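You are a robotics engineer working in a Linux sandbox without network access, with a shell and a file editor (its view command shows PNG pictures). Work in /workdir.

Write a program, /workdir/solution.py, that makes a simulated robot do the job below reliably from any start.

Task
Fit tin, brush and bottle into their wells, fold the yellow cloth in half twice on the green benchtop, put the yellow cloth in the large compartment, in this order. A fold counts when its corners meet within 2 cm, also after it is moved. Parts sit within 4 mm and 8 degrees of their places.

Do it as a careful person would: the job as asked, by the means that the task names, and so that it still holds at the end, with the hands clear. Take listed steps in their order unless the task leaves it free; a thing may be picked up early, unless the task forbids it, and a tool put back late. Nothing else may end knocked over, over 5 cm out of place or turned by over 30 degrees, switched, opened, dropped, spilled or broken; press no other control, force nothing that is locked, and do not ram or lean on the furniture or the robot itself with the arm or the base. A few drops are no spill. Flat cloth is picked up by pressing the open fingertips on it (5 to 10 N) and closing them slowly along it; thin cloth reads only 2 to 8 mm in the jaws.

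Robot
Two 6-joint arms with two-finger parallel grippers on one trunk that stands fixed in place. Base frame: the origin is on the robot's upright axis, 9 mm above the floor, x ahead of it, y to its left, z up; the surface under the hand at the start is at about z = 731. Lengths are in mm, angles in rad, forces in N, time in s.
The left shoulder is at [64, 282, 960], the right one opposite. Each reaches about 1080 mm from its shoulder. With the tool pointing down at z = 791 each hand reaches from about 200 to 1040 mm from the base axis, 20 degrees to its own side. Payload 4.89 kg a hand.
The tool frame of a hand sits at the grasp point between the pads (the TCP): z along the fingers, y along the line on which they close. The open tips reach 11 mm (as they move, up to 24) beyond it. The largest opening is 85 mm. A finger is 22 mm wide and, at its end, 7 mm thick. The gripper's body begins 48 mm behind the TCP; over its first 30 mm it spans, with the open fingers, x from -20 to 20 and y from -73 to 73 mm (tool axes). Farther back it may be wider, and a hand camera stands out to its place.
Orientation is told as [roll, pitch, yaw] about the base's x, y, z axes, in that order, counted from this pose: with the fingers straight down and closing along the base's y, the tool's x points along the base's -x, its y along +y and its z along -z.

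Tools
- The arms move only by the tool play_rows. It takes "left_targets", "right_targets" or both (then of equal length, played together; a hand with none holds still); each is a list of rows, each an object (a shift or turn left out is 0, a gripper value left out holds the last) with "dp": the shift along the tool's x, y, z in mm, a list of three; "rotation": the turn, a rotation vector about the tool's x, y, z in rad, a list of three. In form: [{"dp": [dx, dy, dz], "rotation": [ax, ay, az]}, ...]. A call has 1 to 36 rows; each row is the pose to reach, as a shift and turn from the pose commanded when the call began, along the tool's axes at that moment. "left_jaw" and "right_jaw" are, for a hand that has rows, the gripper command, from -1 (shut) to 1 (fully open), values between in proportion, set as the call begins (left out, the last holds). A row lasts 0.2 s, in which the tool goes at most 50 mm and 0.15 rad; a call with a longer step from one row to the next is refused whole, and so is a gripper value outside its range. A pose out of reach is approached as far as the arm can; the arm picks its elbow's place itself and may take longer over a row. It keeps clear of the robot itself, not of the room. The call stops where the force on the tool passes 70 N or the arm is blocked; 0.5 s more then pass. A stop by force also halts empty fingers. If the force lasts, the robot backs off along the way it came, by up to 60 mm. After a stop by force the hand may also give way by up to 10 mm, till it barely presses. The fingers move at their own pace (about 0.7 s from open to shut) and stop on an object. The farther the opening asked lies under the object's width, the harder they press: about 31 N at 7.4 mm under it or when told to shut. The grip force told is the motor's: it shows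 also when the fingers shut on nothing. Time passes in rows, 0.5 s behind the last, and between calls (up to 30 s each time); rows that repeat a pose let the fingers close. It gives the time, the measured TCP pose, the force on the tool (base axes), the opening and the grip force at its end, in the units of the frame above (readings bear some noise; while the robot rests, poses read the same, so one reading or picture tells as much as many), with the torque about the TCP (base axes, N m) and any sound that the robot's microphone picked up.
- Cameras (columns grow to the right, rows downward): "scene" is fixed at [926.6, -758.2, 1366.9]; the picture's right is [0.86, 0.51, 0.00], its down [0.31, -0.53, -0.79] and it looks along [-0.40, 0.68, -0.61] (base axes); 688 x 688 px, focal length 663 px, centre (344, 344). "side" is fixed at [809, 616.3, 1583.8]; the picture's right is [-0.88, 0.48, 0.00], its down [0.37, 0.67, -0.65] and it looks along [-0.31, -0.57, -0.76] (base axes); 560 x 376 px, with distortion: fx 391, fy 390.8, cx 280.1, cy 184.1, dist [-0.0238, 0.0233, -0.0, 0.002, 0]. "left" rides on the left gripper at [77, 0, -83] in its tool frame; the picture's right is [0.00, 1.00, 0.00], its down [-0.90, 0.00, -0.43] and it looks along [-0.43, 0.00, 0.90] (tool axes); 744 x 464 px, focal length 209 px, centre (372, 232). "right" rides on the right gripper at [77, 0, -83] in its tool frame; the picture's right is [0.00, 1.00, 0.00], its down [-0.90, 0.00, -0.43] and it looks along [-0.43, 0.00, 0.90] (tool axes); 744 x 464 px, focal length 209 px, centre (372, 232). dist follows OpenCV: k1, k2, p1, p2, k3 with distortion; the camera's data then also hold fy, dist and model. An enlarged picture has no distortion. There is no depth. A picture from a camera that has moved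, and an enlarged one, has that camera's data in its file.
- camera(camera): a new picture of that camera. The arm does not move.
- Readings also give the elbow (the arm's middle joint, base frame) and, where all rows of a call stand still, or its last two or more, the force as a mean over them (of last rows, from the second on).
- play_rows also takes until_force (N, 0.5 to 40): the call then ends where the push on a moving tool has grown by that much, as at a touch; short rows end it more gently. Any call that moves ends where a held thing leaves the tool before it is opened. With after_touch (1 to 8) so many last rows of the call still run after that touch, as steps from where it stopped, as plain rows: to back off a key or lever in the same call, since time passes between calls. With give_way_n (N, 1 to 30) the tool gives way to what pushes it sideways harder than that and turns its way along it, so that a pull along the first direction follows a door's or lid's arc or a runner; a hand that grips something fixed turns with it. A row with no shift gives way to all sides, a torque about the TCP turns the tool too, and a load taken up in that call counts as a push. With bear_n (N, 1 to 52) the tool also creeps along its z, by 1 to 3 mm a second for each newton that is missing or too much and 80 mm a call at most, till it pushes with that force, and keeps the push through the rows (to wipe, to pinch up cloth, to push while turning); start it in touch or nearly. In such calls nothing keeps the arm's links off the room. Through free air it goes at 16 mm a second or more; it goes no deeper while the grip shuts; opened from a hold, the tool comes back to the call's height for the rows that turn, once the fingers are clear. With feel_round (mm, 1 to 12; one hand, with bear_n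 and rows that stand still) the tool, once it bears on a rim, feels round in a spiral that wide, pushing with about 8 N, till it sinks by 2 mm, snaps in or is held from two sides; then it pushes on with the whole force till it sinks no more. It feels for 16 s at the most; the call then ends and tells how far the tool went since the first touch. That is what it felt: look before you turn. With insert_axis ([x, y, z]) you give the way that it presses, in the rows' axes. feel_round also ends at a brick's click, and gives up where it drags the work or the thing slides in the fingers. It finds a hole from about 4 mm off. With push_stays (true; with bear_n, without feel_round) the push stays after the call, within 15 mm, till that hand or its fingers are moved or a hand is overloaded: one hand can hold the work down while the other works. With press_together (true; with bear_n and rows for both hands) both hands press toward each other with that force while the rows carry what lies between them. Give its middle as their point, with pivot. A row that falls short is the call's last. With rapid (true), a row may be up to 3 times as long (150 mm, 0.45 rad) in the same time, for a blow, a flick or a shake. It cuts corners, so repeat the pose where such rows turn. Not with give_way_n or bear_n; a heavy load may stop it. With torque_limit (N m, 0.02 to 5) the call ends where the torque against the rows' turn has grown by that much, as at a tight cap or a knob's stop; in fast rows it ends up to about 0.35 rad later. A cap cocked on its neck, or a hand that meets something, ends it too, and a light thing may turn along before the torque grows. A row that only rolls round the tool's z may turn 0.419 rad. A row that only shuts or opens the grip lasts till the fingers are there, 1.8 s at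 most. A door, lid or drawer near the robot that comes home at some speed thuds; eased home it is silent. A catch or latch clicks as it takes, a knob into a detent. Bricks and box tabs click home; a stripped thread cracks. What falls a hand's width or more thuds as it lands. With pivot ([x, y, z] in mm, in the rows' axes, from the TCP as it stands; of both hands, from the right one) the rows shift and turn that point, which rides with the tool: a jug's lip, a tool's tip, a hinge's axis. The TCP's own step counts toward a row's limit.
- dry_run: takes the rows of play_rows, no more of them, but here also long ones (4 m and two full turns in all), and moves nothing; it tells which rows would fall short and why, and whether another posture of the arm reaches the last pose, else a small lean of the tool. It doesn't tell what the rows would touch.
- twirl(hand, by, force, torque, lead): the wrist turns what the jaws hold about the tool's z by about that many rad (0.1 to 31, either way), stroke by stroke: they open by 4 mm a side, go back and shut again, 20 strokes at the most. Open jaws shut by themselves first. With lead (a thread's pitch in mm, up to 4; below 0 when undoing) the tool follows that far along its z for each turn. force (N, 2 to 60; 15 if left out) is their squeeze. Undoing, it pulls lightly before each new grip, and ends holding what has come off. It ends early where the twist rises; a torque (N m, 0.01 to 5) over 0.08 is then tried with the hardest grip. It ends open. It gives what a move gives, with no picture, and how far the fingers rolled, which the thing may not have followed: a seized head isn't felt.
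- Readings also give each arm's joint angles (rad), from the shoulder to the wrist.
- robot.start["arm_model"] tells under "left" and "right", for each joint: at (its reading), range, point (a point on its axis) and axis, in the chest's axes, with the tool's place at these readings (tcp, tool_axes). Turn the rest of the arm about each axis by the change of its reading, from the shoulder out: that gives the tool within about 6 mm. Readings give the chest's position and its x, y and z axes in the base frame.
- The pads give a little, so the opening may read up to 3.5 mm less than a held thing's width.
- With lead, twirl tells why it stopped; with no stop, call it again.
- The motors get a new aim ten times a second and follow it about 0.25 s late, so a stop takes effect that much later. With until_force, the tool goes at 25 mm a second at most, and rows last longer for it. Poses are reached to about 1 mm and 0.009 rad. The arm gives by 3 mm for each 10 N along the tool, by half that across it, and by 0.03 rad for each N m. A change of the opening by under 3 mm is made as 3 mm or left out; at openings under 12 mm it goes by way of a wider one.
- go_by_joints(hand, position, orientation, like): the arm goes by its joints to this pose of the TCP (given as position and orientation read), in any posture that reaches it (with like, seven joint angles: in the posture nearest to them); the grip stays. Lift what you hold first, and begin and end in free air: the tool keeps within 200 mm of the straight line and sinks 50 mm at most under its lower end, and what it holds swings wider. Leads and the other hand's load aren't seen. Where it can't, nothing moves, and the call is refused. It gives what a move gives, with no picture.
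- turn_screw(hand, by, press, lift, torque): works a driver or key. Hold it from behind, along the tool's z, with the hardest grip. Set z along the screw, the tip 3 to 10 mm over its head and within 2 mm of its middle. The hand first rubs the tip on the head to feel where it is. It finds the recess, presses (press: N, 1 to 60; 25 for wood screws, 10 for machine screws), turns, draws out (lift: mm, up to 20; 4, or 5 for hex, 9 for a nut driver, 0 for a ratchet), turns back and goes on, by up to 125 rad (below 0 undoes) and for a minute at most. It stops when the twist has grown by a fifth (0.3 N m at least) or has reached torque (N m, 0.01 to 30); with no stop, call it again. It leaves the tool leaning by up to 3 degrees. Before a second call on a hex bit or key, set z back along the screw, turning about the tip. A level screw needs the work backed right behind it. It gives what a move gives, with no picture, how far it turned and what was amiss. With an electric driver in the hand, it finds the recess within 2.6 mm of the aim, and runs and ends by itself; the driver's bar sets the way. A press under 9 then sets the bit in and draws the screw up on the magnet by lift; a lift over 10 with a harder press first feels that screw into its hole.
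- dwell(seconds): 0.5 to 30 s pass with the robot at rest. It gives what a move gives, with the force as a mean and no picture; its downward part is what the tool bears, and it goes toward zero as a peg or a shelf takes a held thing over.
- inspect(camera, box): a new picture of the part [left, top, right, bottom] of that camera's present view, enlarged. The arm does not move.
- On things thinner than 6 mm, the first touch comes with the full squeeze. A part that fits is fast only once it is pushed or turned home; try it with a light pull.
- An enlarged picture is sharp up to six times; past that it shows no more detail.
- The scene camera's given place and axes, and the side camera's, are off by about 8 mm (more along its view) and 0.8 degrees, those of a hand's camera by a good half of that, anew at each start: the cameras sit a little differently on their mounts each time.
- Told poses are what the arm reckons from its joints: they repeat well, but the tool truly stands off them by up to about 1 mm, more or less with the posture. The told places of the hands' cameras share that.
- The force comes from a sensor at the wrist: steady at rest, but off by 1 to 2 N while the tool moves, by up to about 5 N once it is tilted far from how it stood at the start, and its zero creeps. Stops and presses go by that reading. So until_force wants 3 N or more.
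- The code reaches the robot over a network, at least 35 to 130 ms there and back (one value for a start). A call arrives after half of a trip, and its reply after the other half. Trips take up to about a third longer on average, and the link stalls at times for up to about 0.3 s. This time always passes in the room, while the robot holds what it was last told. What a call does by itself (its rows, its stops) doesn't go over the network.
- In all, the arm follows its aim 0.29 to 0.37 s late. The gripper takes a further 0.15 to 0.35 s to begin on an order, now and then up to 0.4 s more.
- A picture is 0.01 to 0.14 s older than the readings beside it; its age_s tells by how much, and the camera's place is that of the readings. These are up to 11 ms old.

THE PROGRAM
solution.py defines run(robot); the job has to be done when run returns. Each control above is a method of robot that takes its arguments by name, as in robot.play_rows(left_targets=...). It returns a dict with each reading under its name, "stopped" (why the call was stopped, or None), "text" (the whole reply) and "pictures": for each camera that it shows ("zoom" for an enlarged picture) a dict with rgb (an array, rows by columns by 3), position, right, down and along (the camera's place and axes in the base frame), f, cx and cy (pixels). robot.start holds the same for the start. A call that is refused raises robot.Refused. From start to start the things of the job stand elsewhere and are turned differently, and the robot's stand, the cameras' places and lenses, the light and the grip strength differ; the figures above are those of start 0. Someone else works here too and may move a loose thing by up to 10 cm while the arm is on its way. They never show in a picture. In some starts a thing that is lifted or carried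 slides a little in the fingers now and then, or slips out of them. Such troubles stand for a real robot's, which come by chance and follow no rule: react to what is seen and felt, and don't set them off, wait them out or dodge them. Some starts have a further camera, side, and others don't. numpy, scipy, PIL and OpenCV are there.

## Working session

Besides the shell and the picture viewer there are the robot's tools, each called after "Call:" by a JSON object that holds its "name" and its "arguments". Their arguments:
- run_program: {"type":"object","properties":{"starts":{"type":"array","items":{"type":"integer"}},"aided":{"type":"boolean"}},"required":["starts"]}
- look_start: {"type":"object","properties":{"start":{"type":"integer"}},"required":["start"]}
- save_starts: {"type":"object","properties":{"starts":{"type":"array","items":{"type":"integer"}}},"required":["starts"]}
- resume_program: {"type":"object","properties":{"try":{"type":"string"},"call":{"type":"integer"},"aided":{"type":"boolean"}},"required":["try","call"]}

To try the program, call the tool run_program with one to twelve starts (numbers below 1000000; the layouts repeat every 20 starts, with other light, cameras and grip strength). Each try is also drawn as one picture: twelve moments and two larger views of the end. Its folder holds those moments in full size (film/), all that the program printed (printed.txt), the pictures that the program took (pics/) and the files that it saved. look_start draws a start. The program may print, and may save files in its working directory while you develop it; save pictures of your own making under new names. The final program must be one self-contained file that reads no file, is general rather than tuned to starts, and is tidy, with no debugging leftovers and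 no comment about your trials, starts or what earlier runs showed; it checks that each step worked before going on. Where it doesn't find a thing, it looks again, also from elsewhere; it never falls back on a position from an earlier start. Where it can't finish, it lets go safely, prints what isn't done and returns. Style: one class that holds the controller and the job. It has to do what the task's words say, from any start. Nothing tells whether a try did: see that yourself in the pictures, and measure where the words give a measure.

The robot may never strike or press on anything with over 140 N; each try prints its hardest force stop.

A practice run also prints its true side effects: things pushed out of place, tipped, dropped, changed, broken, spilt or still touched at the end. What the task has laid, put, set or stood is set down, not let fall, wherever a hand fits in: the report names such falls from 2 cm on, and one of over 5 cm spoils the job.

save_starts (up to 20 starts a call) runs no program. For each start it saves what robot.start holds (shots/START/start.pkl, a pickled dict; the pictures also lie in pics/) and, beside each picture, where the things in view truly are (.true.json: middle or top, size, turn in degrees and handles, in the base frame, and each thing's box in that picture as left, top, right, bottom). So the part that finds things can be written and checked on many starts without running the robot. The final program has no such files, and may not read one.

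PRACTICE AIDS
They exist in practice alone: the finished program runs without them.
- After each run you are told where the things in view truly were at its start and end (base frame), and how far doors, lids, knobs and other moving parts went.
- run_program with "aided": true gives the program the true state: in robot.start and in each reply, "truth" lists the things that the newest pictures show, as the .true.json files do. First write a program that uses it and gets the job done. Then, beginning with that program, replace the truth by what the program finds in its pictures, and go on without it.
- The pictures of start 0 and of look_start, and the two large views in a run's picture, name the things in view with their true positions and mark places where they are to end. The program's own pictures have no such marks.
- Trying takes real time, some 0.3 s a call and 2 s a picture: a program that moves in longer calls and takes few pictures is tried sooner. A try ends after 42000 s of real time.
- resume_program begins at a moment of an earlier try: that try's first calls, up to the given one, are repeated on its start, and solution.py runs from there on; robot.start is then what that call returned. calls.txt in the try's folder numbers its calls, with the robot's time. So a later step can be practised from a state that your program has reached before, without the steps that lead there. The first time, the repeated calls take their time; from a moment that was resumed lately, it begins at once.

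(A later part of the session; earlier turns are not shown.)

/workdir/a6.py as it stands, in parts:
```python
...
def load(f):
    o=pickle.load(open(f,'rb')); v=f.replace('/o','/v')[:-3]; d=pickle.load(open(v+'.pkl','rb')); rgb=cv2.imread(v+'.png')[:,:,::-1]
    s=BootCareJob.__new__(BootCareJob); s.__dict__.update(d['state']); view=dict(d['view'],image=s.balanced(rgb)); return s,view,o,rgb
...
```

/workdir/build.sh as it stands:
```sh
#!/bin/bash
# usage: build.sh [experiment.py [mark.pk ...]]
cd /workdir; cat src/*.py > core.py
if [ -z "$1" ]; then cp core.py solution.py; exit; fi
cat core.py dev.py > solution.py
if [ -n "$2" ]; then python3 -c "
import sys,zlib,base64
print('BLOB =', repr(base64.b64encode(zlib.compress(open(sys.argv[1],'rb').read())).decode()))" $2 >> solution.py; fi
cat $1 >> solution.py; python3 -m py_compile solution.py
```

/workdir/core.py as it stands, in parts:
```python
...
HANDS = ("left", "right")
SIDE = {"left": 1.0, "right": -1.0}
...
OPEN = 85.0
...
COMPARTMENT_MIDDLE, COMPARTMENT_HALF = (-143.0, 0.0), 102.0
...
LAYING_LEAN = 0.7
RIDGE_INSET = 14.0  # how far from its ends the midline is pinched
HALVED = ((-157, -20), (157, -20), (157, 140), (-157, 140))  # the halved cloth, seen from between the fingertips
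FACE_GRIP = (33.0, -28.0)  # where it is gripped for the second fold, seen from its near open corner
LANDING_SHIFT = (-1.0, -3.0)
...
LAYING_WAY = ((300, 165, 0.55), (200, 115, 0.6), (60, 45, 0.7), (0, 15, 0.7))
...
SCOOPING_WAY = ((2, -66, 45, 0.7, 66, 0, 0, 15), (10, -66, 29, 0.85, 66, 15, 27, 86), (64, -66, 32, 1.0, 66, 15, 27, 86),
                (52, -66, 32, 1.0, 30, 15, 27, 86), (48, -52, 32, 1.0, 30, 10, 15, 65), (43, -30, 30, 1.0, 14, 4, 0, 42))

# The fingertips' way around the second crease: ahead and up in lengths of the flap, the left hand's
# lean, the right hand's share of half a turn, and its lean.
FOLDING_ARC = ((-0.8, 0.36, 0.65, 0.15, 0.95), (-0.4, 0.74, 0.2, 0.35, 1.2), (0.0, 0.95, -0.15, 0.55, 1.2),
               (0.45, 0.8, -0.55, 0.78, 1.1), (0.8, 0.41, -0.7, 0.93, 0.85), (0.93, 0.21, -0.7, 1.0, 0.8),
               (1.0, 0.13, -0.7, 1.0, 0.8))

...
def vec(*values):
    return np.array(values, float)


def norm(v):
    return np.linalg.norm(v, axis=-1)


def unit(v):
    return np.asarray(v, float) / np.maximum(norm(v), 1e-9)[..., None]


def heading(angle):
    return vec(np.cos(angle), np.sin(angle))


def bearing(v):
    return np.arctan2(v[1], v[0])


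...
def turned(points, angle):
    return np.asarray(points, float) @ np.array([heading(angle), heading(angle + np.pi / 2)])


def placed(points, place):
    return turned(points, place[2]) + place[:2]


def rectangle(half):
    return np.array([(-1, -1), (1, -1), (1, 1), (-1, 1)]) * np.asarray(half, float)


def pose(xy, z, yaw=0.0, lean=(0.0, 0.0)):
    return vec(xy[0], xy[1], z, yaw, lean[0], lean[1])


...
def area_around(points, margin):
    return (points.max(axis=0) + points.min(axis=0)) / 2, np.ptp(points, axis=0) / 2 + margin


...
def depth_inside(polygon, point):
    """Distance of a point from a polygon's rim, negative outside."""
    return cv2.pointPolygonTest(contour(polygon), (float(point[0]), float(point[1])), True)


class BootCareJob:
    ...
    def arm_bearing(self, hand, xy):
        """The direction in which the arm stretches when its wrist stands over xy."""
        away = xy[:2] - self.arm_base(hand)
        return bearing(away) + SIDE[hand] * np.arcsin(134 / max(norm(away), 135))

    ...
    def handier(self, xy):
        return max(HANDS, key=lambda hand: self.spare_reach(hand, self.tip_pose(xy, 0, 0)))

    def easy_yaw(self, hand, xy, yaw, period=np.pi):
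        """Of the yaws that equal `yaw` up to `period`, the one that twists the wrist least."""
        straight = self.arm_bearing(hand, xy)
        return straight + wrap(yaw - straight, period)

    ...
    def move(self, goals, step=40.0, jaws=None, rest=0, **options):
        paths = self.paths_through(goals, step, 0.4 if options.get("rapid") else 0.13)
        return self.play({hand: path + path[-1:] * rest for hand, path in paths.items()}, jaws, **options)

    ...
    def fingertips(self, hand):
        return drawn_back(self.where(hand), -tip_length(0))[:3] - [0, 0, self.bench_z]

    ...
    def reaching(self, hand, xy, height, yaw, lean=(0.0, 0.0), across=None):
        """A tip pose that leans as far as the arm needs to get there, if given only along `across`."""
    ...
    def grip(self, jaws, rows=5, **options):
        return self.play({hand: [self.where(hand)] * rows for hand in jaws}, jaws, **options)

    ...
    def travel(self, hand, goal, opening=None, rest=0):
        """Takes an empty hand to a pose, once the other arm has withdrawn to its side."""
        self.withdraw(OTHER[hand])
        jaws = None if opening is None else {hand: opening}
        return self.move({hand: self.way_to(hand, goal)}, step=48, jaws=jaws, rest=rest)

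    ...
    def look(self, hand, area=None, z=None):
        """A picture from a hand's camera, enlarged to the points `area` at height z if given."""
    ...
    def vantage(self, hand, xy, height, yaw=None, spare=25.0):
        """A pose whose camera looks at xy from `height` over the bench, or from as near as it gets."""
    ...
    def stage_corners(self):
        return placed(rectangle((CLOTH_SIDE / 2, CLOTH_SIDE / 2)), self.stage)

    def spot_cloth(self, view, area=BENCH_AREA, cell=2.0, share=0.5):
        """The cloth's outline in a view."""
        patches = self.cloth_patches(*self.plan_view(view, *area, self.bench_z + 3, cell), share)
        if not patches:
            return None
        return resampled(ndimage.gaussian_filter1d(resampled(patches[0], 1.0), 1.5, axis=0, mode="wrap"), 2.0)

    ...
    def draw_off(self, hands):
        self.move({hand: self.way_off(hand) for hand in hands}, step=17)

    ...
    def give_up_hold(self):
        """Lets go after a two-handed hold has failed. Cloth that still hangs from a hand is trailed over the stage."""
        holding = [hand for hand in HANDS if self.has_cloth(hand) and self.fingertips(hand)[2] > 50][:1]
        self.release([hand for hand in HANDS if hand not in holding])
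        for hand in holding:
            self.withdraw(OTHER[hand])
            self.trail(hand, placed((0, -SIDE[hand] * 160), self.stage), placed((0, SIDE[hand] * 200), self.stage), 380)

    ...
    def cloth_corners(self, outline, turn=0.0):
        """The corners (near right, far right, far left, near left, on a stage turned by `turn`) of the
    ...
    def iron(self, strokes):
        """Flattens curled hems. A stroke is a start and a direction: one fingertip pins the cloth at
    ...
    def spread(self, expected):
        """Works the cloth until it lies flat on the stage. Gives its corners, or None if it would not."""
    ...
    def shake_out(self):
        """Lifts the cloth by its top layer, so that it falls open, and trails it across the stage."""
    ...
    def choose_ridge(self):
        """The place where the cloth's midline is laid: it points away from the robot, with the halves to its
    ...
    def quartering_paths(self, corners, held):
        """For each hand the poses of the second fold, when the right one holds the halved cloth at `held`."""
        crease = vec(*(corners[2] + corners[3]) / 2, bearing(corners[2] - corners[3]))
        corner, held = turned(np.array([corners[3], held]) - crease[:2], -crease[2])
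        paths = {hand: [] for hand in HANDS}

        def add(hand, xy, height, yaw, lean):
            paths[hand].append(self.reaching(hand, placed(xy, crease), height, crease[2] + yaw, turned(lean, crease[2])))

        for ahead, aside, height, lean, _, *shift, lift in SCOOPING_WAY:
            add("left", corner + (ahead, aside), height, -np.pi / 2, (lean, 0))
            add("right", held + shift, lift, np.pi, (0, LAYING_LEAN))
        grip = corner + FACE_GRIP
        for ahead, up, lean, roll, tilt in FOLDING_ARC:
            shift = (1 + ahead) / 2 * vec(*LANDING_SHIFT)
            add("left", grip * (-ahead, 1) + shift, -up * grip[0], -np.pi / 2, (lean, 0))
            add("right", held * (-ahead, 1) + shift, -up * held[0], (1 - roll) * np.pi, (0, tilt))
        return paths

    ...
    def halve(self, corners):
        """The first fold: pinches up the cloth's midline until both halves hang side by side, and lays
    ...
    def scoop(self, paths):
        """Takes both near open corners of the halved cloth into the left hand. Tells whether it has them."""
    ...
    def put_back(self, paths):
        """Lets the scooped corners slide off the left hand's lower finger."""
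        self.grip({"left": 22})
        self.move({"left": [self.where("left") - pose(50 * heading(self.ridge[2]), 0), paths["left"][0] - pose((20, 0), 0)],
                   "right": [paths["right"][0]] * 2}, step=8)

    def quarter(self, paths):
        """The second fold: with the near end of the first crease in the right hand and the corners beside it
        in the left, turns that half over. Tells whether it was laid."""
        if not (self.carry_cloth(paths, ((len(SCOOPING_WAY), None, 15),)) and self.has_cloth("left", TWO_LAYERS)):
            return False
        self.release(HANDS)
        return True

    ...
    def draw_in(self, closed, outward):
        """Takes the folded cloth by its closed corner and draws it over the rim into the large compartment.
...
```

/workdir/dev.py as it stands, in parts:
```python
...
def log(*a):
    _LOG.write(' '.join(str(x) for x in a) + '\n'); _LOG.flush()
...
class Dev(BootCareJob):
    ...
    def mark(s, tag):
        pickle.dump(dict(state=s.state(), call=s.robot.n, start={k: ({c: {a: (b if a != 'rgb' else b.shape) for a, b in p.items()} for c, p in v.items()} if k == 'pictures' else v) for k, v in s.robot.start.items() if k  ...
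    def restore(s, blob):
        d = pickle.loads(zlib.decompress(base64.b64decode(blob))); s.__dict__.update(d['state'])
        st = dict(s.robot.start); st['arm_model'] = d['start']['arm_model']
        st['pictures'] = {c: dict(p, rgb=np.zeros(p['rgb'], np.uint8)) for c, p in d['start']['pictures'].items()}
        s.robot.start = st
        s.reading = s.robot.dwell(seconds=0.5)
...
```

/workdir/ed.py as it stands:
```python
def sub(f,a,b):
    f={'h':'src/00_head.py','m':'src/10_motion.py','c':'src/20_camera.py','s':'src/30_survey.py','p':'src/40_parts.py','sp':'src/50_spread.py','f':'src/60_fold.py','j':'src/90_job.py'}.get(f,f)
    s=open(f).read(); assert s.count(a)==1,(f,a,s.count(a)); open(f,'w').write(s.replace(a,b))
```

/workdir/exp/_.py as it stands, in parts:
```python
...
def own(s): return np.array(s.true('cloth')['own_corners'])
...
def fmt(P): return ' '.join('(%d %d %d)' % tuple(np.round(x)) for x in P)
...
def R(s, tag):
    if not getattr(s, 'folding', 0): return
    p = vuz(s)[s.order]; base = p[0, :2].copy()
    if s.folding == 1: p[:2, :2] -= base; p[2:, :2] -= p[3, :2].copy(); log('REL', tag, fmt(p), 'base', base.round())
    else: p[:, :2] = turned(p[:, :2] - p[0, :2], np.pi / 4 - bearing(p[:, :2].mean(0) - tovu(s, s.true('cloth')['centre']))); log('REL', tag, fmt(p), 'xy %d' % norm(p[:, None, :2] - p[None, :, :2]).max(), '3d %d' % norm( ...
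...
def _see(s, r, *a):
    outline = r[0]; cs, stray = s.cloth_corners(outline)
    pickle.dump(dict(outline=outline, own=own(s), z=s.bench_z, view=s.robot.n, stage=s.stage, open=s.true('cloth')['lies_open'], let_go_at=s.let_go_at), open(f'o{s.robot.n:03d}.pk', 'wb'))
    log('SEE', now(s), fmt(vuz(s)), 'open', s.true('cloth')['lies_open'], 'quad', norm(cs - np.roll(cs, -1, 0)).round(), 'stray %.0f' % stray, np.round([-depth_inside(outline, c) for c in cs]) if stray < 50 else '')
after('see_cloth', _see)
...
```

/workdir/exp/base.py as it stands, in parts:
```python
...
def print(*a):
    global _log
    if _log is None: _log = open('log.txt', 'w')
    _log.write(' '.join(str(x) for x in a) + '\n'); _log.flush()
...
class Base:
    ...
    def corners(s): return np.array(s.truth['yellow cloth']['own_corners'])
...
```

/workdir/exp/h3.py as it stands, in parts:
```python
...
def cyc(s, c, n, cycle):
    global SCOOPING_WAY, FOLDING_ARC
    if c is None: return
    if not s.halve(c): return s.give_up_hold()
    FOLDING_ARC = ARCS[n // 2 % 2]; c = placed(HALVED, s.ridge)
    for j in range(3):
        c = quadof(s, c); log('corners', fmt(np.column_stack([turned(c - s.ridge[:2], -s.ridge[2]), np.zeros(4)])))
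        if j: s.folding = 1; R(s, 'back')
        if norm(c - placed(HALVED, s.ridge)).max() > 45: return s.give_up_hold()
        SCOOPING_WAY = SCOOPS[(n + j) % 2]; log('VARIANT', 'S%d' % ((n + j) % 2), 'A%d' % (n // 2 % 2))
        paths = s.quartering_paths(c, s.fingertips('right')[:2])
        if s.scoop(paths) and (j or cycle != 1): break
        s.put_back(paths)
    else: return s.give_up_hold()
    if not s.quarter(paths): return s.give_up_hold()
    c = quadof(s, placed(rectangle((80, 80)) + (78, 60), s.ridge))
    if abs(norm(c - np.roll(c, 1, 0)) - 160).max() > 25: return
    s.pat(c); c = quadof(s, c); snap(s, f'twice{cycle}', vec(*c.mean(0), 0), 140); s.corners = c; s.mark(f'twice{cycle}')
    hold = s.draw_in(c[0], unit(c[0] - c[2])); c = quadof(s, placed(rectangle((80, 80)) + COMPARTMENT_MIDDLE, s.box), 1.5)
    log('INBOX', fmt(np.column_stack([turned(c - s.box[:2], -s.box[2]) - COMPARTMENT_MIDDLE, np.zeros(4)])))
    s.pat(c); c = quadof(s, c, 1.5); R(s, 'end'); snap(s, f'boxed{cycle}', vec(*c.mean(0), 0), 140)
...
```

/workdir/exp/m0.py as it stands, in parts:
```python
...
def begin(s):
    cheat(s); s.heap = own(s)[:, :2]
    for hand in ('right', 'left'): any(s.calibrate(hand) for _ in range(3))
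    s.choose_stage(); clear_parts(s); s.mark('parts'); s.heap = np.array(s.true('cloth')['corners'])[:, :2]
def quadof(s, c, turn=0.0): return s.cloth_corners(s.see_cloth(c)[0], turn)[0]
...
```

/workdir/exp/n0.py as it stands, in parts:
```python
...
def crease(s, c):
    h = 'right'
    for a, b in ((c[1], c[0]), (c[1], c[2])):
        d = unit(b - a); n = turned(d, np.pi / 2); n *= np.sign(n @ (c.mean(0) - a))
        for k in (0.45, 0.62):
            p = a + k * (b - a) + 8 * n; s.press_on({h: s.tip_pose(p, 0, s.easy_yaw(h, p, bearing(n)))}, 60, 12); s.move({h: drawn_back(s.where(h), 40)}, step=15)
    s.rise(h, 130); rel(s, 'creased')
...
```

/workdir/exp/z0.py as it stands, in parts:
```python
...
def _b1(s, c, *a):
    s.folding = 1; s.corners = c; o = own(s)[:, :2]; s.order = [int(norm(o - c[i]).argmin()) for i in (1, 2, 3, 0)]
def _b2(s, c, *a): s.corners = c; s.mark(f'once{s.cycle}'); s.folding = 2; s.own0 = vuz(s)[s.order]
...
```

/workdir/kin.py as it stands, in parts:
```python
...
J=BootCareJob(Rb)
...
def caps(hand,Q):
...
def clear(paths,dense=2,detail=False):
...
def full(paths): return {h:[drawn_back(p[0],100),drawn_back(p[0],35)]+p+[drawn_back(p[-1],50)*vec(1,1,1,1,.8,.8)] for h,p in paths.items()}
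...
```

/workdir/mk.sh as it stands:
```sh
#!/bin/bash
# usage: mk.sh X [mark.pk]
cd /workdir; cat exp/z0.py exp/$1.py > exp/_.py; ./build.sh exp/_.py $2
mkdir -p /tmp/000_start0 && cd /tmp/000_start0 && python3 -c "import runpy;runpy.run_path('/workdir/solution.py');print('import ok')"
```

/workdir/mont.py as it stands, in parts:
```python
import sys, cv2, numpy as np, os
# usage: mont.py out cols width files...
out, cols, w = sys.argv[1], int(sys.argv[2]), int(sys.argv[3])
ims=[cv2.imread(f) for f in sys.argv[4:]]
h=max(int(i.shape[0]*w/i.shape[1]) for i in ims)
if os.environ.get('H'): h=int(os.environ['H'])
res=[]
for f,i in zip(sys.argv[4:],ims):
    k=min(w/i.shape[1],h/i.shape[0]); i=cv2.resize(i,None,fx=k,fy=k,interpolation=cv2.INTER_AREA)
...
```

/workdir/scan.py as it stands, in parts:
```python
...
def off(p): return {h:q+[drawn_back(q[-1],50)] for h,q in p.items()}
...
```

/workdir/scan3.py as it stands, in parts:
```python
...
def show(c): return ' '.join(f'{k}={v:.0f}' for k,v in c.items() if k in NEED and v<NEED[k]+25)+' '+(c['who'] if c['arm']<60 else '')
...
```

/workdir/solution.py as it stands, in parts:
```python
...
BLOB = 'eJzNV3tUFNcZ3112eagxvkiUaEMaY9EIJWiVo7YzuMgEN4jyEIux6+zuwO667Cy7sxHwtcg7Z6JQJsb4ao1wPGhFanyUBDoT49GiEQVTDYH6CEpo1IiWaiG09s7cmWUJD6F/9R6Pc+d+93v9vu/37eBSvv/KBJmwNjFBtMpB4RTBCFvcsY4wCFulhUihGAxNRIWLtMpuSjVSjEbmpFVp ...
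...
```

View /workdir/view/m.jpg

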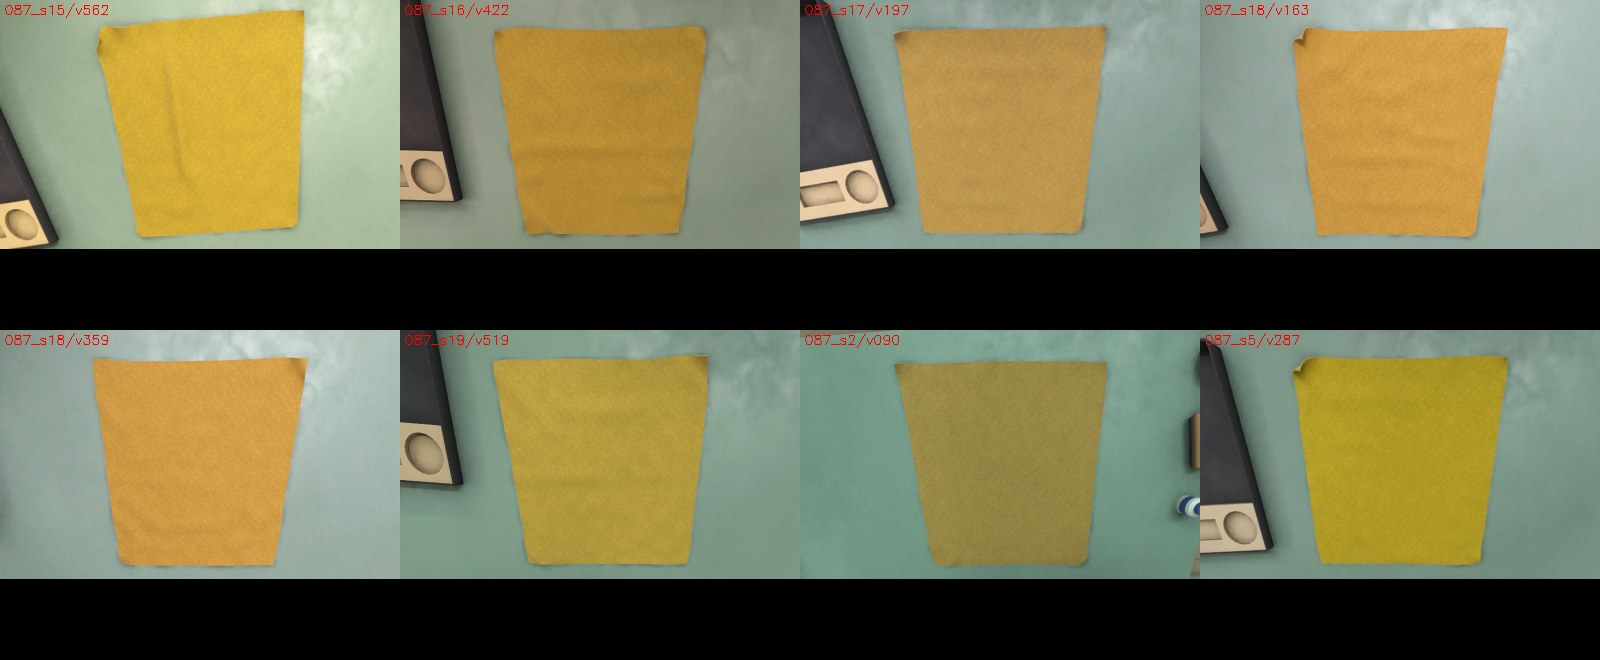

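```bash
cd /workdir && python3 - <<'E'
from ed import sub
sub('h','LANDING_SHIFT = (-1.0, -3.0)','LANDING_SHIFT = {"left": (-2.0, 3.0), "right": (6.0, 3.0)}')
sub('f','''            shift = (1 + ahead) / 2 * vec(*LANDING_SHIFT)
            add("left", grip * (-ahead, 1) + shift, -up * grip[0], -np.pi / 2, (lean, 0))
            add("right", held * (-ahead, 1) + shift, -up''','''            shift = {hand: (1 + ahead) / 2 * vec(*LANDING_SHIFT[hand]) for hand in HANDS}
            add("left", grip * (-ahead, 1) + shift["left"], -up * grip[0], -np.pi / 2, (lean, 0))
            add("right", held * (-ahead, 1) + shift["right"], -up''')
E
cat exp/m0.py - > exp/h4.py <<'E'
def press(s, tip, outward, inset, force, rows):
    hand = s.handier(tip)
    way = [s.reaching(hand, tip - (inset + more) * outward, height, s.easy_yaw(hand, tip, bearing(outward) + np.pi / 2)) for more, height in ((34, 30), (8, 12), (0, 4))]
    s.travel(hand, way[0], 0); s.move({hand: way[1:]}, step=5, until_force=6); s.grip({hand: 0}, rows=rows, bear_n=force); s.draw_off([hand])
def slant(s, c, tag):
    xy = (c[0] + c[1]) / 2 + 260 * unit(c[0] - c[3])
    s.travel('right', s.vantage('right', xy, 420, bearing(c[1] - c[0])), OPEN, rest=2)
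    view = s.look('right', c + 40 * unit(c - c.mean(0)), s.bench_z)
    o = s.spot_cloth(view, area_around(c, 40), 1.0, share=0.2); q, stray = s.cloth_corners(o); b = np.array([-depth_inside(o, x) for x in q])
    t = own(s); t = t[[norm(t[:, :2] - x).argmin() for x in q]]
    log('SLANT', tag, s.robot.n, 'blunt', b.round(), 'z', (t[:, 2] - s.bench_z).round(), 'in', ((q - t[:, :2]) * unit(q - q.mean(0))).sum(1).round(), 'stray %.0f' % stray, 'dq', norm(q - c).round())
    return q, b
def cyc(s, c, n, cycle):
    if c is None: return
    q, b = slant(s, c, 'first'); done = 0
    for j in range(3):
        bad = [i for i in (0, 1) if b[i] > 7]
        if not bad: break
        k = (n + j) % 3; done = 1
        for i in bad:
            out = unit(q[i] - q.mean(0))
            if k == 0: s.iron({s.handier(q[i]): (q[i] - 58 * out, out)})
            elif k == 1: press(s, q[i], out, 9, 18, 6)
            else: press(s, q[i], out, 14, 30, 25)
        q, b = slant(s, q, 'fix%d %s' % (k, bad))
    if done: c = quadof(s, q)
    if not s.halve(c): return s.give_up_hold()
    c = placed(HALVED, s.ridge)
    for j in range(3):
        c = quadof(s, c); log('corners', fmt(np.column_stack([turned(c - s.ridge[:2], -s.ridge[2]), np.zeros(4)])))
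        if j: s.folding = 1; R(s, 'back')
        if norm(c - placed(HALVED, s.ridge)).max() > 45: return s.give_up_hold()
        paths = s.quartering_paths(c, s.fingertips('right')[:2])
        if s.scoop(paths): break
        s.put_back(paths)
    else: return s.give_up_hold()
    if not s.quarter(paths): return s.give_up_hold()
    c = quadof(s, placed(rectangle((80, 80)) + (78, 60), s.ridge)); R(s, 'seen2')
    if abs(norm(c - np.roll(c, 1, 0)) - 160).max() > 25: return
    s.corners = c; s.mark(f'twice{cycle}')
    hold = s.draw_in(c[0], unit(c[0] - c[2])); c = quadof(s, placed(rectangle((80, 80)) + COMPARTMENT_MIDDLE, s.box), 1.5); R(s, 'end')
    log('INBOX', fmt(np.column_stack([turned(c - s.box[:2], -s.box[2]) - COMPARTMENT_MIDDLE, np.zeros(4)])))
@guarded
def run(s):
    begin(s); s.choose_ridge(); log('ridge', s.ridge, 'stage', s.stage); expected = s.heap; t0 = time.time()
    for cycle in range(6):
        cyc(s, s.spread(expected), START + cycle, cycle)
        if time.time() - t0 > 1700: break
        s.shake_out(); expected = s.stage_corners()
E
./mk.sh h4 && python3 names.py core.py
```

```text
import ok
undefined attrs ['fold_over']
unused methods ['__init__', 'choose_ridge', 'quartering_paths', 'halve', 'scoop', 'put_back', 'quarter', 'pat', 'run']
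undefined names ['FOLDS', 'trouble']
unused top ['run']
```

```bash
cd /workdir && cat exp/h4.py - > exp/j5.py <<'E'
@guarded
def run(s):
    s.restore(BLOB); s.choose_ridge(); cyc(s, s.corners, 1, 0)
E
./mk.sh j5 runs/087_start2/mark_flat0.pk
```

```text
import ok
```

Call:
{"name": "resume_program", "arguments": {"try": "087_start2", "call": 90, "aided": true}}

```text
start 2: the program ran to its end; ended at 465 s after 81 calls; force stops 0; side effects: none; picture: runs/100_start2/film.png
truly, at the start (base frame, mm): red balm tin middle [628.0, 229.0, 752.0], turned -89.0 degrees; boot brush middle [532.0, -122.0, 753.0], turned -160.0 degrees; small oil bottle middle [511.0, -32.0, 772.0], turned 55.0 degrees; yellow cloth middle [776.0, -64.0, 760.0], its own corners [[734.0, 43.0, 740.0], [759.0, -67.0, 740.0], [892.0, -172.0, 740.0], [702.0, -55.0, 742.0]], 27% lying open; green benchtop top [758.0, -275.0, 739.0], turned -103.0 degrees; large compartment top [494.0, -558.0, 743.0], turned -103.0 degrees; black care box middle [533.0, -567.0, 754.0], turned -103.0 degrees
truly, at the end (base frame, mm): red balm tin middle [593.0, 347.0, 752.0], turned -75.0 degrees; boot brush middle [691.0, 324.0, 753.0], turned -177.0 degrees; small oil bottle middle [802.0, 261.0, 754.0], turned -1.0 degrees; yellow cloth middle [497.0, -563.0, 750.0], its own corners [[444.0, -468.0, 750.0], [447.0, -490.0, 771.0], [439.0, -473.0, 744.0], [439.0, -478.0, 751.0]], 25% lying open; green benchtop top [758.0, -275.0, 739.0], turned -103.0 degrees; large compartment top [494.0, -558.0, 743.0], turned -103.0 degrees; black care box middle [533.0, -567.0, 754.0], turned -103.0 degrees
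```

```bash
cd /workdir; cat runs/100_start2/log.txt | grep -v "MARK" | cut -c1-170; H=270 python3 mont.py view/m.jpg 4 400 $(ls runs/100_start2/v*.png | head -2) runs/100_start2/tip0.png $(ls runs/100_start2/v*.png | tail -5 | sed -n '1p;3p;5p')
```

```text
SLANT first 4 blunt [ 8.  6.  1. 16.] z [17.  2. 11.  9.] in [ 2.  8. 12.  2.] stray 16 dq [2. 4. 5. 5.]
SLANT fix1 [0] 12 blunt [ 8.  6.  1. 12.] z [17.  2. 11.  9.] in [ 2.  8. 12.  1.] stray 12 dq [0. 0. 0. 0.]
SLANT fix2 [0] 20 blunt [ 8.  6.  1. 12.] z [17.  2. 11.  9.] in [ 2.  8. 12.  2.] stray 12 dq [0. 0. 0. 0.]
  iron
SLANT fix0 [0] 36 blunt [ 9.  5.  1. 16.] z [18.  2. 11.  9.] in [ 3.  7. 12.  2.] stray 16 dq [7. 4. 5. 5.]
SEE [39 330s] (-309 403 9) (-319 97 18) (-11 79 2) (-3 385 11) open 1.0 quad [315. 316. 313. 313.] stray 4 [1. 4. 4. 3.]
REL down (0 0 1) (-5 -3 11) (-39 15 8) (0 0 3) base [-33. 482.]
W [2.9, 2.6]
REL fold1 (0 0 1) (-5 -3 11) (-39 15 8) (0 0 3) base [-33. 482.]
SEE [52 376s] (-336 384 8) (-297 370 3) (-33 482 1) (-39 479 11) open 0.51 quad [319. 158. 318. 155.] stray 16 [14. -0.  4.  4.]
corners (-161 -11 0) (158 -15 0) (160 142 0) (-158 144 0)
WIDTHS [2.6, 2.6] (25 4 -33) (25 -12 -30)
REL down (0 0 1) (-6 -1 11) (-14 5 45) (-16 9 44) xy 18 3d 46 base [-35. 478.]
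W [2.6, 3.2]
REL fold2 (0 0 1) (-4 2 4) (9 6 3) (-6 -2 28) xy 16 3d 30 base [-35. 478.]
SEE [68 419s] (-29 487 3) (-41 475 28) (-35 478 1) (-40 479 4) open 0.27 quad [162. 166. 159. 160.] stray 11 [ 1. 11.  3.  1.]
REL seen2 (0 0 1) (-4 2 4) (9 6 3) (-6 -2 28) xy 16 3d 30 base [-35. 478.]
REL down (0 0 5) (-5 0 11) (7 -4 10) (-14 -11 31) xy 22 3d 31 base [-266. -265.]
W [85.1, 2.9]
REL stowed (0 0 5) (-5 -1 12) (6 -4 11) (-15 -11 32) xy 22 3d 32 base [-266. -265.]
SEE [81 465s] (-263 -259 11) (-255 -279 32) (-266 -265 5) (-265 -270 12) open 0.25 quad [155. 147. 159. 168.] stray 5 [ 2. -4. -1.  5.]
REL end (0 0 5) (-5 -1 12) (6 -4 11) (-15 -11 32) xy 22 3d 32 base [-266. -265.]
INBOX (85 -80 0) (84 67 0) (-74 79 0) (-69 -89 0)
END 464.8 real 462.3679504394531 cpu 2.135593568
```

View /workdir/view/m.jpg

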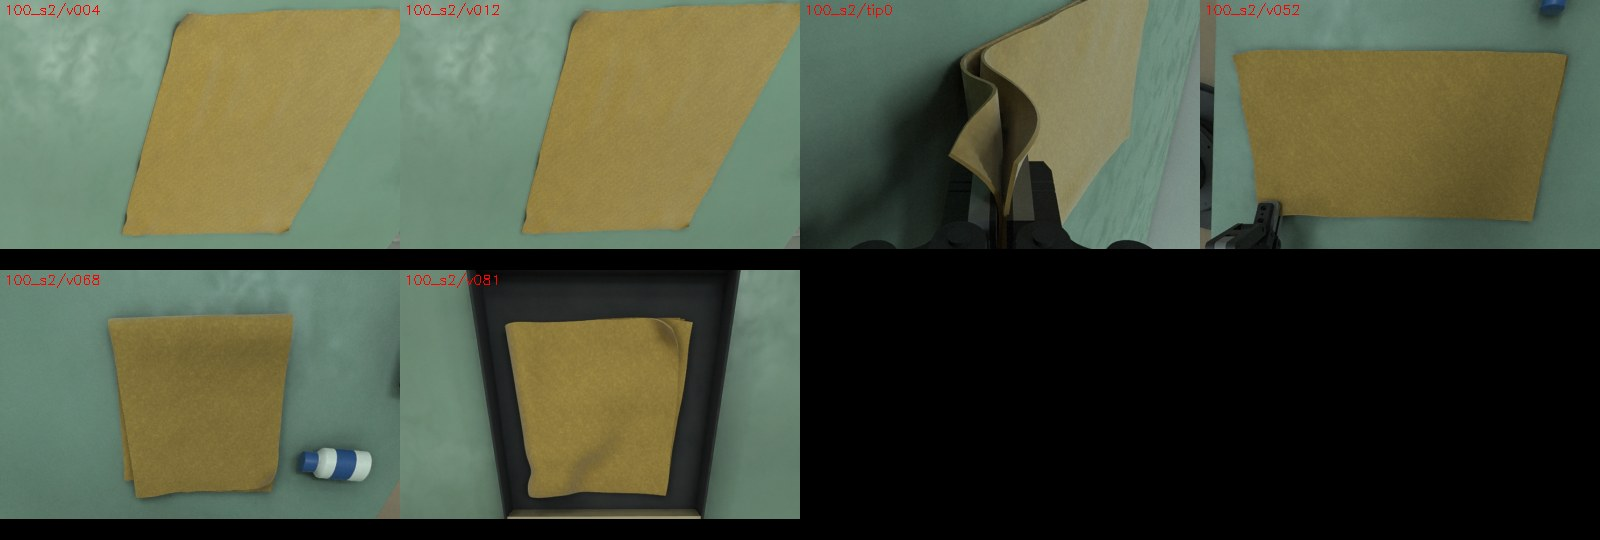

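```bash
cd /workdir && cat scan3.py | cut -c1-240; cat kin.py | cut -c1-200; python3 -c "
import pickle; d=pickle.load(open('shots/0/start.pkl','rb')); print(d['arm_model']['right']['range'])"
```

```text
from scan import *
G=[(0.07,469,-289),(0.10,481,-364),(-0.23,455,-327),(0.09,336,-295),(0.23,507,-216),(0.16,321,-280),(-0.21,413,-239),(-0.24,499,-283),(-0.26,520,-210),(0.26,520,-210),(0,520,-210),(-0.26,310,-210),(0.26,310,-210),(0.26,310,-370)]
def show(c): return ' '.join(f'{k}={v:.0f}' for k,v in c.items() if k in NEED and v<NEED[k]+25)+' '+(c['who'] if c['arm']<60 else '')
for a,v0,wall in G:
    T=vec(0,0,a); J.bench=placed(rectangle((345,610))+(v0+345,wall+230),T); J.box=vec(*placed((v0+293,wall-106),T),a)
    J.choose_stage(); J.choose_ridge()
    p1=J.halving_paths(J.stage_corners()); p2=J.quartering_paths(placed(HALVED,J.ridge),placed((-143,0),J.ridge))
    print(a,v0,wall,'stage',J.stage[:2].round(),'ridge',J.ridge[:2],'closed',(turned(J.ridge[:2]-J.box[:2],-a)+(143,-20)).round(),'leans',p1['left'][0][4:].round(2),p1['left'][-1][4:].round(2),p2['left'][-1][4:].round(2),p2['right'][-1][4:]
    print('      F1',show(clear(full(p1),detail=True)),'| F2',show(clear(off(p2),detail=True)))
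import numpy as np, pickle, re
exec(open('core.py').read())
class Rb: start=pickle.load(open('shots/0/start.pkl','rb'))
J=BootCareJob(Rb)
def axes_of(Q):
    Z=np.zeros(len(Q)); return (Rotation.from_rotvec(np.c_[Q[:,5],-Q[:,4],Z])*Rotation.from_rotvec(np.c_[Z,Z,Q[:,3]])).as_matrix()*[-1,1,-1]
NAMES=['base','sh','upper','elbow','fore','w1','w2','w3','body','knuck','fing','cam']
RAD=np.array([60,60,50,55,38,40,40,40,40,20,14,22.])
def caps(hand,Q):
    S=SIDE[hand]; A=axes_of(Q); z=A[:,:,2]; T=Q[:,:3]; B=vec(60,420*S,960)
    W3=T-242*z; d=W3-B; r=np.hypot(d[:,0],d[:,1]); ang=np.arctan2(d[:,1],d[:,0])+S*np.arcsin(134/np.maximum(r,135))
    f=np.c_[np.cos(ang),np.sin(ang),0*ang]; n=np.c_[-np.sin(ang),np.cos(ang),0*ang]; up=vec(0,0,1)
    a5=unit(np.cross(n,-z)); W2=W3-100*a5
    o=((W2-B)*f).sum(1); h=W2[:,2]-960; L=np.hypot(o,h); reach=817-L; L=np.clip(L,40,816.9)
    t=np.arctan2(h,o)+np.arccos((425**2+L**2-392**2)/(850*L)); E=B+425*(np.cos(t)[:,None]*f+np.sin(t)[:,None]*up)
    i=-S*n; W1=W2-127*i; Bb=B+0*T
    seg=[(Bb-160*up,Bb+20*up),(B+38*i,B+158*i),(B+138*i,E+138*i-(E-B)*25/425),(E+27*i,E+147*i),(E+7*i,W1),(W1-20*i,W1+120*i),(W2-10*a5,W2+110*a5),(W3-20*z,W3+80*z),(T-142*z,T-95*z),(T-63*z-48*A[:,:,1]
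    # wrist roll from straight
    x=-A[:,:,0]; j6=np.arctan2((np.cross(a5,x)*-z).sum(1),(a5*x).sum(1)); rough=Q[:,3]-ang; j6=rough+wrap(j6-rough)
    return np.array(seg).transpose(2,0,1,3),reach,j6,np.arcsin(abs((n*z).sum(1)))
def segd(P,Q):
    p,u=P[...,0,:],P[...,1,:]-P[...,0,:]; q,v=Q[...,0,:],Q[...,1,:]-Q[...,0,:]; w=p-q
    a,b,c,d,e=(u*u).sum(-1),(u*v).sum(-1),(v*v).sum(-1),(u*w).sum(-1),(v*w).sum(-1)
    s=np.clip((b*e-c*d)/np.maximum(a*c-b*b,1e-6),0,1); t=np.clip((b*s+e)/c,0,1); s=np.clip((b*t-d)/a,0,1)
    return norm(w+s[...,None]*u-t[...,None]*v)
SELF=[(i,j) for i in (0,1,2) for j in range(5,12)]
def clear(paths,dense=2,detail=False):
    Q={}
    for h in HANDS:
        p=np.array(paths[h]); t=np.linspace(0,len(p)-1,(len(p)-1)*dense+1); Q[h]=np.array([np.interp(t,np.arange(len(p)),c) for c in p.T]).T
    (L,rl,jl,sl),(R,rr,jr,sr)=caps('left',Q['left']),caps('right',Q['right'])
    D=segd(L[:,:,None],R[:,None])-RAD[:,None]-RAD
    I,K=np.array(SELF).T
    S=[segd(C[:,I],C[:,K])-RAD[I]-RAD[K] for C in (L,R)]
    out=dict(arm=D.min(),sl=S[0].min(),sr=S[1].min(),rl=rl.min(),rr=rr.min(),jl=(3.05-abs(jl).max())*200,jr=(3.05-abs(jr).max())*200,sing=(1.4-max(sl.max(),sr.max()))*200)
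    if detail:
        k=np.unravel_index(D.argmin(),D.shape); out['who']=f'{k[0]/dense}:{NAMES[k[1]]}-{NAMES[k[2]]}'
        out['self']=[f'{k[0]/dense}:'+'-'.join(NAMES[i] for i in SELF[k[1]]) for k in (np.unravel_index(x.argmin(),x.shape) for x in S)]
    return out
def full(paths): return {h:[drawn_back(p[0],100),drawn_back(p[0],35)]+p+[drawn_back(p[-1],50)*vec(1,1,1,1,.8,.8)] for h,p in paths.items()}
if __name__=='__main__':
    rows=[]
    for st,(a,z) in enumerate(zip((-0.25,0,0.25,0.5),(731,738,739,750))):
        J.bench_z=z
        for l in open(f'runs/082_start{st}/log.txt'):
            m=re.match(r'(\d+) (F.) \d\d (.*)',l)
            if not m: continue
            for k,y in enumerate(range(-60,241,60)):
                end=vec(int(m[1]),y,a); txt=m[3][19*k+5:19*k+19].strip()
                p=J.quartering_paths(placed(rectangle((79,157))+(61,0),end),placed((0,-143),end),0.7) if m[2]=='F2' else J.halving_paths(placed(rectangle((155,155))+(110,0),end),end)
                rows.append((m[2],end,txt,clear(full(p),detail=True)))
    ok=[r for r in rows if r[3]['rl']>0]
    print('arm', [(round(r[3]['arm']),r[3]['who'],r[2]) for r in sorted(ok,key=lambda r:-r[3]['arm']) if r[0]=='F2'][:22])
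    print('reach',[(round(r[3]['rl']),'j3' in r[2] or 'S' in r[2]) for r in sorted(rows,key=lambda r:r[3]['rl']) if -5<r[3]['rl']<70])
    for h in 'lr': print('self',h,[(round(r[3]['s'+h]),r[3]['self'][h=='r'],bool(re.search(h+r'\d+B',r[2]))) for r in sorted(rows,key=lambda r:r[3]['s'+h]) if -15<r[3]['s'+h]<45 or r[3]['s'+h]>0 and r
[[-2.96706, 2.96706], [-1.65806, 1.95477], [0.0, 0.0], [0.03491, 2.86234], [-1.15192, 4.76475], [-2.96706, 2.96706], [-3.05433, 3.05433]]
```

```bash
cd /workdir && cp -r src src_old_100 && python3 - <<'E'
from ed import sub
sub('f','''        near, far = (corners[0] + corners[3]) / 2, (corners[1] + corners[2]) / 2
        start, half = vec(*(near + far) / 2, bearing(far - near)), norm(far - near) / 2 - RIDGE_INSET
        stops = [(start, height, 0) for height in (0, 40, LAYING_WAY[0][1])]
        stops += [(vec(*placed((0, aside), self.ridge), self.ridge[2]), height, lean) for aside, height, lean in LAYING_WAY]
        return {hand: [self.reaching(hand, placed((SIDE[hand] * (half + min(height, 2)), 0), place), height, place[2] + yaw,
                                     turned((0, lean), place[2]), None if height else heading(place[2]))
                       for place, height, lean in stops] for hand, yaw in zip(HANDS, (0, np.pi))}
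''','''        right, left = corners[:2].mean(axis=0), corners[2:].mean(axis=0)
        half = norm(left - right) / 2 - RIDGE_INSET
        lifting = [vec(*(left + right) / 2, bearing(left - right), height, 0) for height in (0, 40, LAYING_WAY[0][1])]
        laying = [vec(*placed((0, aside), self.ridge), self.ridge[2], height, lean) for aside, height, lean in LAYING_WAY]
        stops = [*lifting, *np.linspace(lifting[-1], laying[0], 8)[1:-1], *laying]
        return {hand: [self.reaching(hand, placed((SIDE[hand] * (half + min(height, 2)), 0), place), height, place[2],
                                     turned((0, lean), place[2]), None if height else heading(place[2]))
                       for *place, height, lean in stops] for hand in HANDS}
''')
sub('f','(1 - roll) * np.pi, (0, tilt))','-2.7 * roll, (0, tilt))')
sub('f','((1, 2, 8), (2, 4, 20), (4, None, 28))','((1, 2, 8), (2, -3, 20), (-3, None, 28))')
sub('m','np.clip(yaw - straight, -2.8, 2.8)','np.clip(yaw - straight, -3.3, 2.8)')
E
cat src/*.py > core.py; cat > scan4.py <<'E'
exec(open('scan3.py').read().split("    print(a,v0")[0]+'''    j=caps('right',np.array(p2['right']))[2]
    print(a,v0,wall,J.stage[:2].round(),J.ridge[:2],'j6',j[-3:].round(2),'rel',round(p2['right'][-1][3]-J.arm_bearing('right',p2['right'][-1]),2),'F1',show(clear(full(p1),detail=True)),'| F2',show(clear(off(p2),detail=True)))
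''')
E
python3 scan4.py; grep -n "NEED\|def off" -A1 scan.py | cut -c1-200 | head
```

```text
0.07 469 -289 [670.  27.] [635.  70.] j6 [-2.73 -2.92 -2.92] rel -3.06 F1 rl=26  | F2 arm=26 rl=-4 jr=25 2.0:knuck-fing
0.1 481 -364 [673.   7.] [645.  70.] j6 [-2.73 -2.92 -2.92] rel -3.05 F1 rl=28  | F2 arm=26 rl=-2 jr=26 2.0:knuck-fing
-0.23 455 -327 [664.  29.] [685.  50.] j6 [-2.68 -2.87 -2.87] rel -3.01 F1 rl=27  | F2 arm=26 rl=5 2.0:knuck-fing
0.09 336 -295 [661.  19.] [625.  70.] j6 [-2.74 -2.93 -2.93] rel -3.06 F1   | F2 arm=26 rl=-7 jr=24 2.0:knuck-fing
0.23 507 -216 [663. 196.] [670.  90.] j6 [-2.76 -2.94 -2.94] rel -3.06 F1 rl=25  | F2 arm=26 rl=2 jr=21 2.0:knuck-fing
0.16 321 -280 [655.  85.] [625.  70.] j6 [-2.74 -2.93 -2.93] rel -3.06 F1   | F2 arm=26 rl=-7 jr=24 2.0:knuck-fing
-0.21 413 -239 [617. -29.] [640.  70.] j6 [-2.73 -2.92 -2.92] rel -3.06 F1 rl=27  | F2 arm=26 rl=-3 jr=26 2.0:knuck-fing
-0.24 499 -283 [722.  91.] [730.  40.] j6 [-2.65 -2.84 -2.84] rel -2.99 F1 arm=55 rl=26 14.0:w2-w3 | F2 arm=26 rl=11 jr=26 2.0:knuck-fing
-0.26 520 -210 [743.  71.] [760.  40.] j6 [-2.64 -2.83 -2.86] rel -2.97 F1 arm=36 rl=26 14.0:w2-w3 | F2 arm=26 rl=15 rr=27 jr=23 2.0:knuck-fing
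0.26 520 -210 [666. 219.] [680. 120.] j6 [-2.8  -2.99 -2.98] rel -3.09 F1 rl=27  | F2 arm=26 rl=-2 jr=13 2.0:knuck-fing
0 520 -210 [700.  60.] [695.  70.] j6 [-2.71 -2.9  -2.9 ] rel -3.03 F1 rl=24  | F2 arm=26 rl=6 jr=30 2.0:knuck-fing
-0.26 310 -210 [611. -38.] [625.  70.] j6 [-2.74 -2.93 -2.93] rel -3.06 F1   | F2 arm=26 rl=-7 jr=24 2.0:knuck-fing
0.26 310 -210 [637. 211.] [625.  90.] j6 [-2.78 -2.96 -2.96] rel -3.08 F1   | F2 arm=26 rl=-2 jr=17 2.0:knuck-fing
0.26 310 -370 [625.  63.] [625.  70.] j6 [-2.74 -2.93 -2.93] rel -3.06 F1   | F2 arm=26 rl=-7 jr=24 2.0:knuck-fing
19:NEED=dict(arm=35,sl=40,sr=40,rl=5,rr=5,jl=5,jr=5,sing=0)
20-def marg(p):
21:    c=clear(p,dense=1); k=min(NEED,key=lambda k:c[k]-NEED[k]); return c[k]-NEED[k],k
22:def off(p): return {h:q+[drawn_back(q[-1],50)] for h,q in p.items()}
23-if __name__=='__main__':
```

```bash
cd /workdir && python3 - <<'E'
from ed import sub
sub('m','np.clip(yaw - straight, -3.3, 2.8)','np.clip(yaw - straight, -2.8, 2.8)')
sub('f','-2.7 * roll, (0, tilt))','-roll, (0, tilt))')
sub('f','''            paths[hand].append(self.reaching(hand, placed(xy, crease), height, crease[2] + yaw, turned(lean, crease[2])))
''','''            q = self.reaching(hand, placed(xy, crease), height, 0, turned(lean, crease[2]))
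            paths[hand].append(pose(q, q[2], crease[2] + yaw, q[4:]))
''')
sub('h','''# lean, the right hand's share of half a turn, and its lean.
FOLDING_ARC = ((-0.8, 0.36, 0.65, 0.15, 0.95), (-0.4, 0.74, 0.2, 0.35, 1.2), (0.0, 0.95, -0.15, 0.55, 1.2),
               (0.45, 0.8, -0.55, 0.78, 1.1), (0.8, 0.41, -0.7, 0.93, 0.85), (0.93, 0.21, -0.7, 1.0, 0.8),
               (1.0, 0.13, -0.7, 1.0, 0.8))''','''# lean, the right hand's roll, and its lean.
FOLDING_ARC = ((-0.8, 0.36, 0.65, 0.45, 0.95), (-0.4, 0.74, 0.2, 1.1, 1.2), (0.0, 0.95, -0.15, 1.7, 1.2),
               (0.45, 0.8, -0.55, 2.3, 1.1), (0.8, 0.41, -0.7, 2.6, 0.85), (0.93, 0.21, -0.7, 2.6, 0.8),
               (1.0, 0.13, -0.7, 2.6, 0.8))''')
sub('f','held + shift, lift, np.pi, (0, LAYING_LEAN))','held + shift, lift, 0, (0, LAYING_LEAN))')
sub('h','(43, -30, 30, 1.0, 14, 4, 0, 42)','(43, -26, 30, 1.0, 14, 4, 0, 42)')
sub('h','FACE_GRIP = (33.0, -28.0)','FACE_GRIP = (33.0, -24.0)')
sub('exp/z0.py','for i in (1, 2, 3, 0)]','for i in (2, 3, 0, 1)]')
s=open('exp/h4.py').read()
a=s.index("def slant"); b=s.index("    if not s.halve(c)")
s=s[:a]+'''def above(s, c):
    for h, i in (('right', 1), ('left', 2)):
        s.travel(h, s.vantage(h, c[i], 260), OPEN, rest=2)
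        view = s.look(h, rectangle((70, 70)) + c[i] - 40 * unit(c[i] - c.mean(0)), s.bench_z)
        o = s.spot_cloth(view, area_around(c, 40), 1.0, share=0.2); t = own(s); t = t[norm(t[:, :2] - c[i]).argmin()]
        log('ABOVE', i, s.robot.n, 'blunt %.0f' % (99 if o is None else -depth_inside(o, c[i])), 'z %.0f' % (t[2] - s.bench_z), 'in %.0f' % ((c[i] - t[:2]) @ unit(c[i] - c.mean(0))))
def cyc(s, c, n, cycle):
    if c is None: return
    above(s, c)
'''+s[b:]
open('exp/h5.py','w').write(s)
E
cat exp/h5.py - > exp/j5.py <<'E'
@guarded
def run(s):
    s.restore(BLOB); s.choose_ridge(); cyc(s, s.corners, 1, 0)
E
./mk.sh j5 runs/087_start2/mark_flat0.pk; python3 names.py core.py
```

```text
import ok
undefined attrs ['fold_over']
unused methods ['__init__', 'choose_ridge', 'quartering_paths', 'halve', 'scoop', 'put_back', 'quarter', 'pat', 'run']
undefined names ['FOLDS', 'trouble']
unused top ['run']
```

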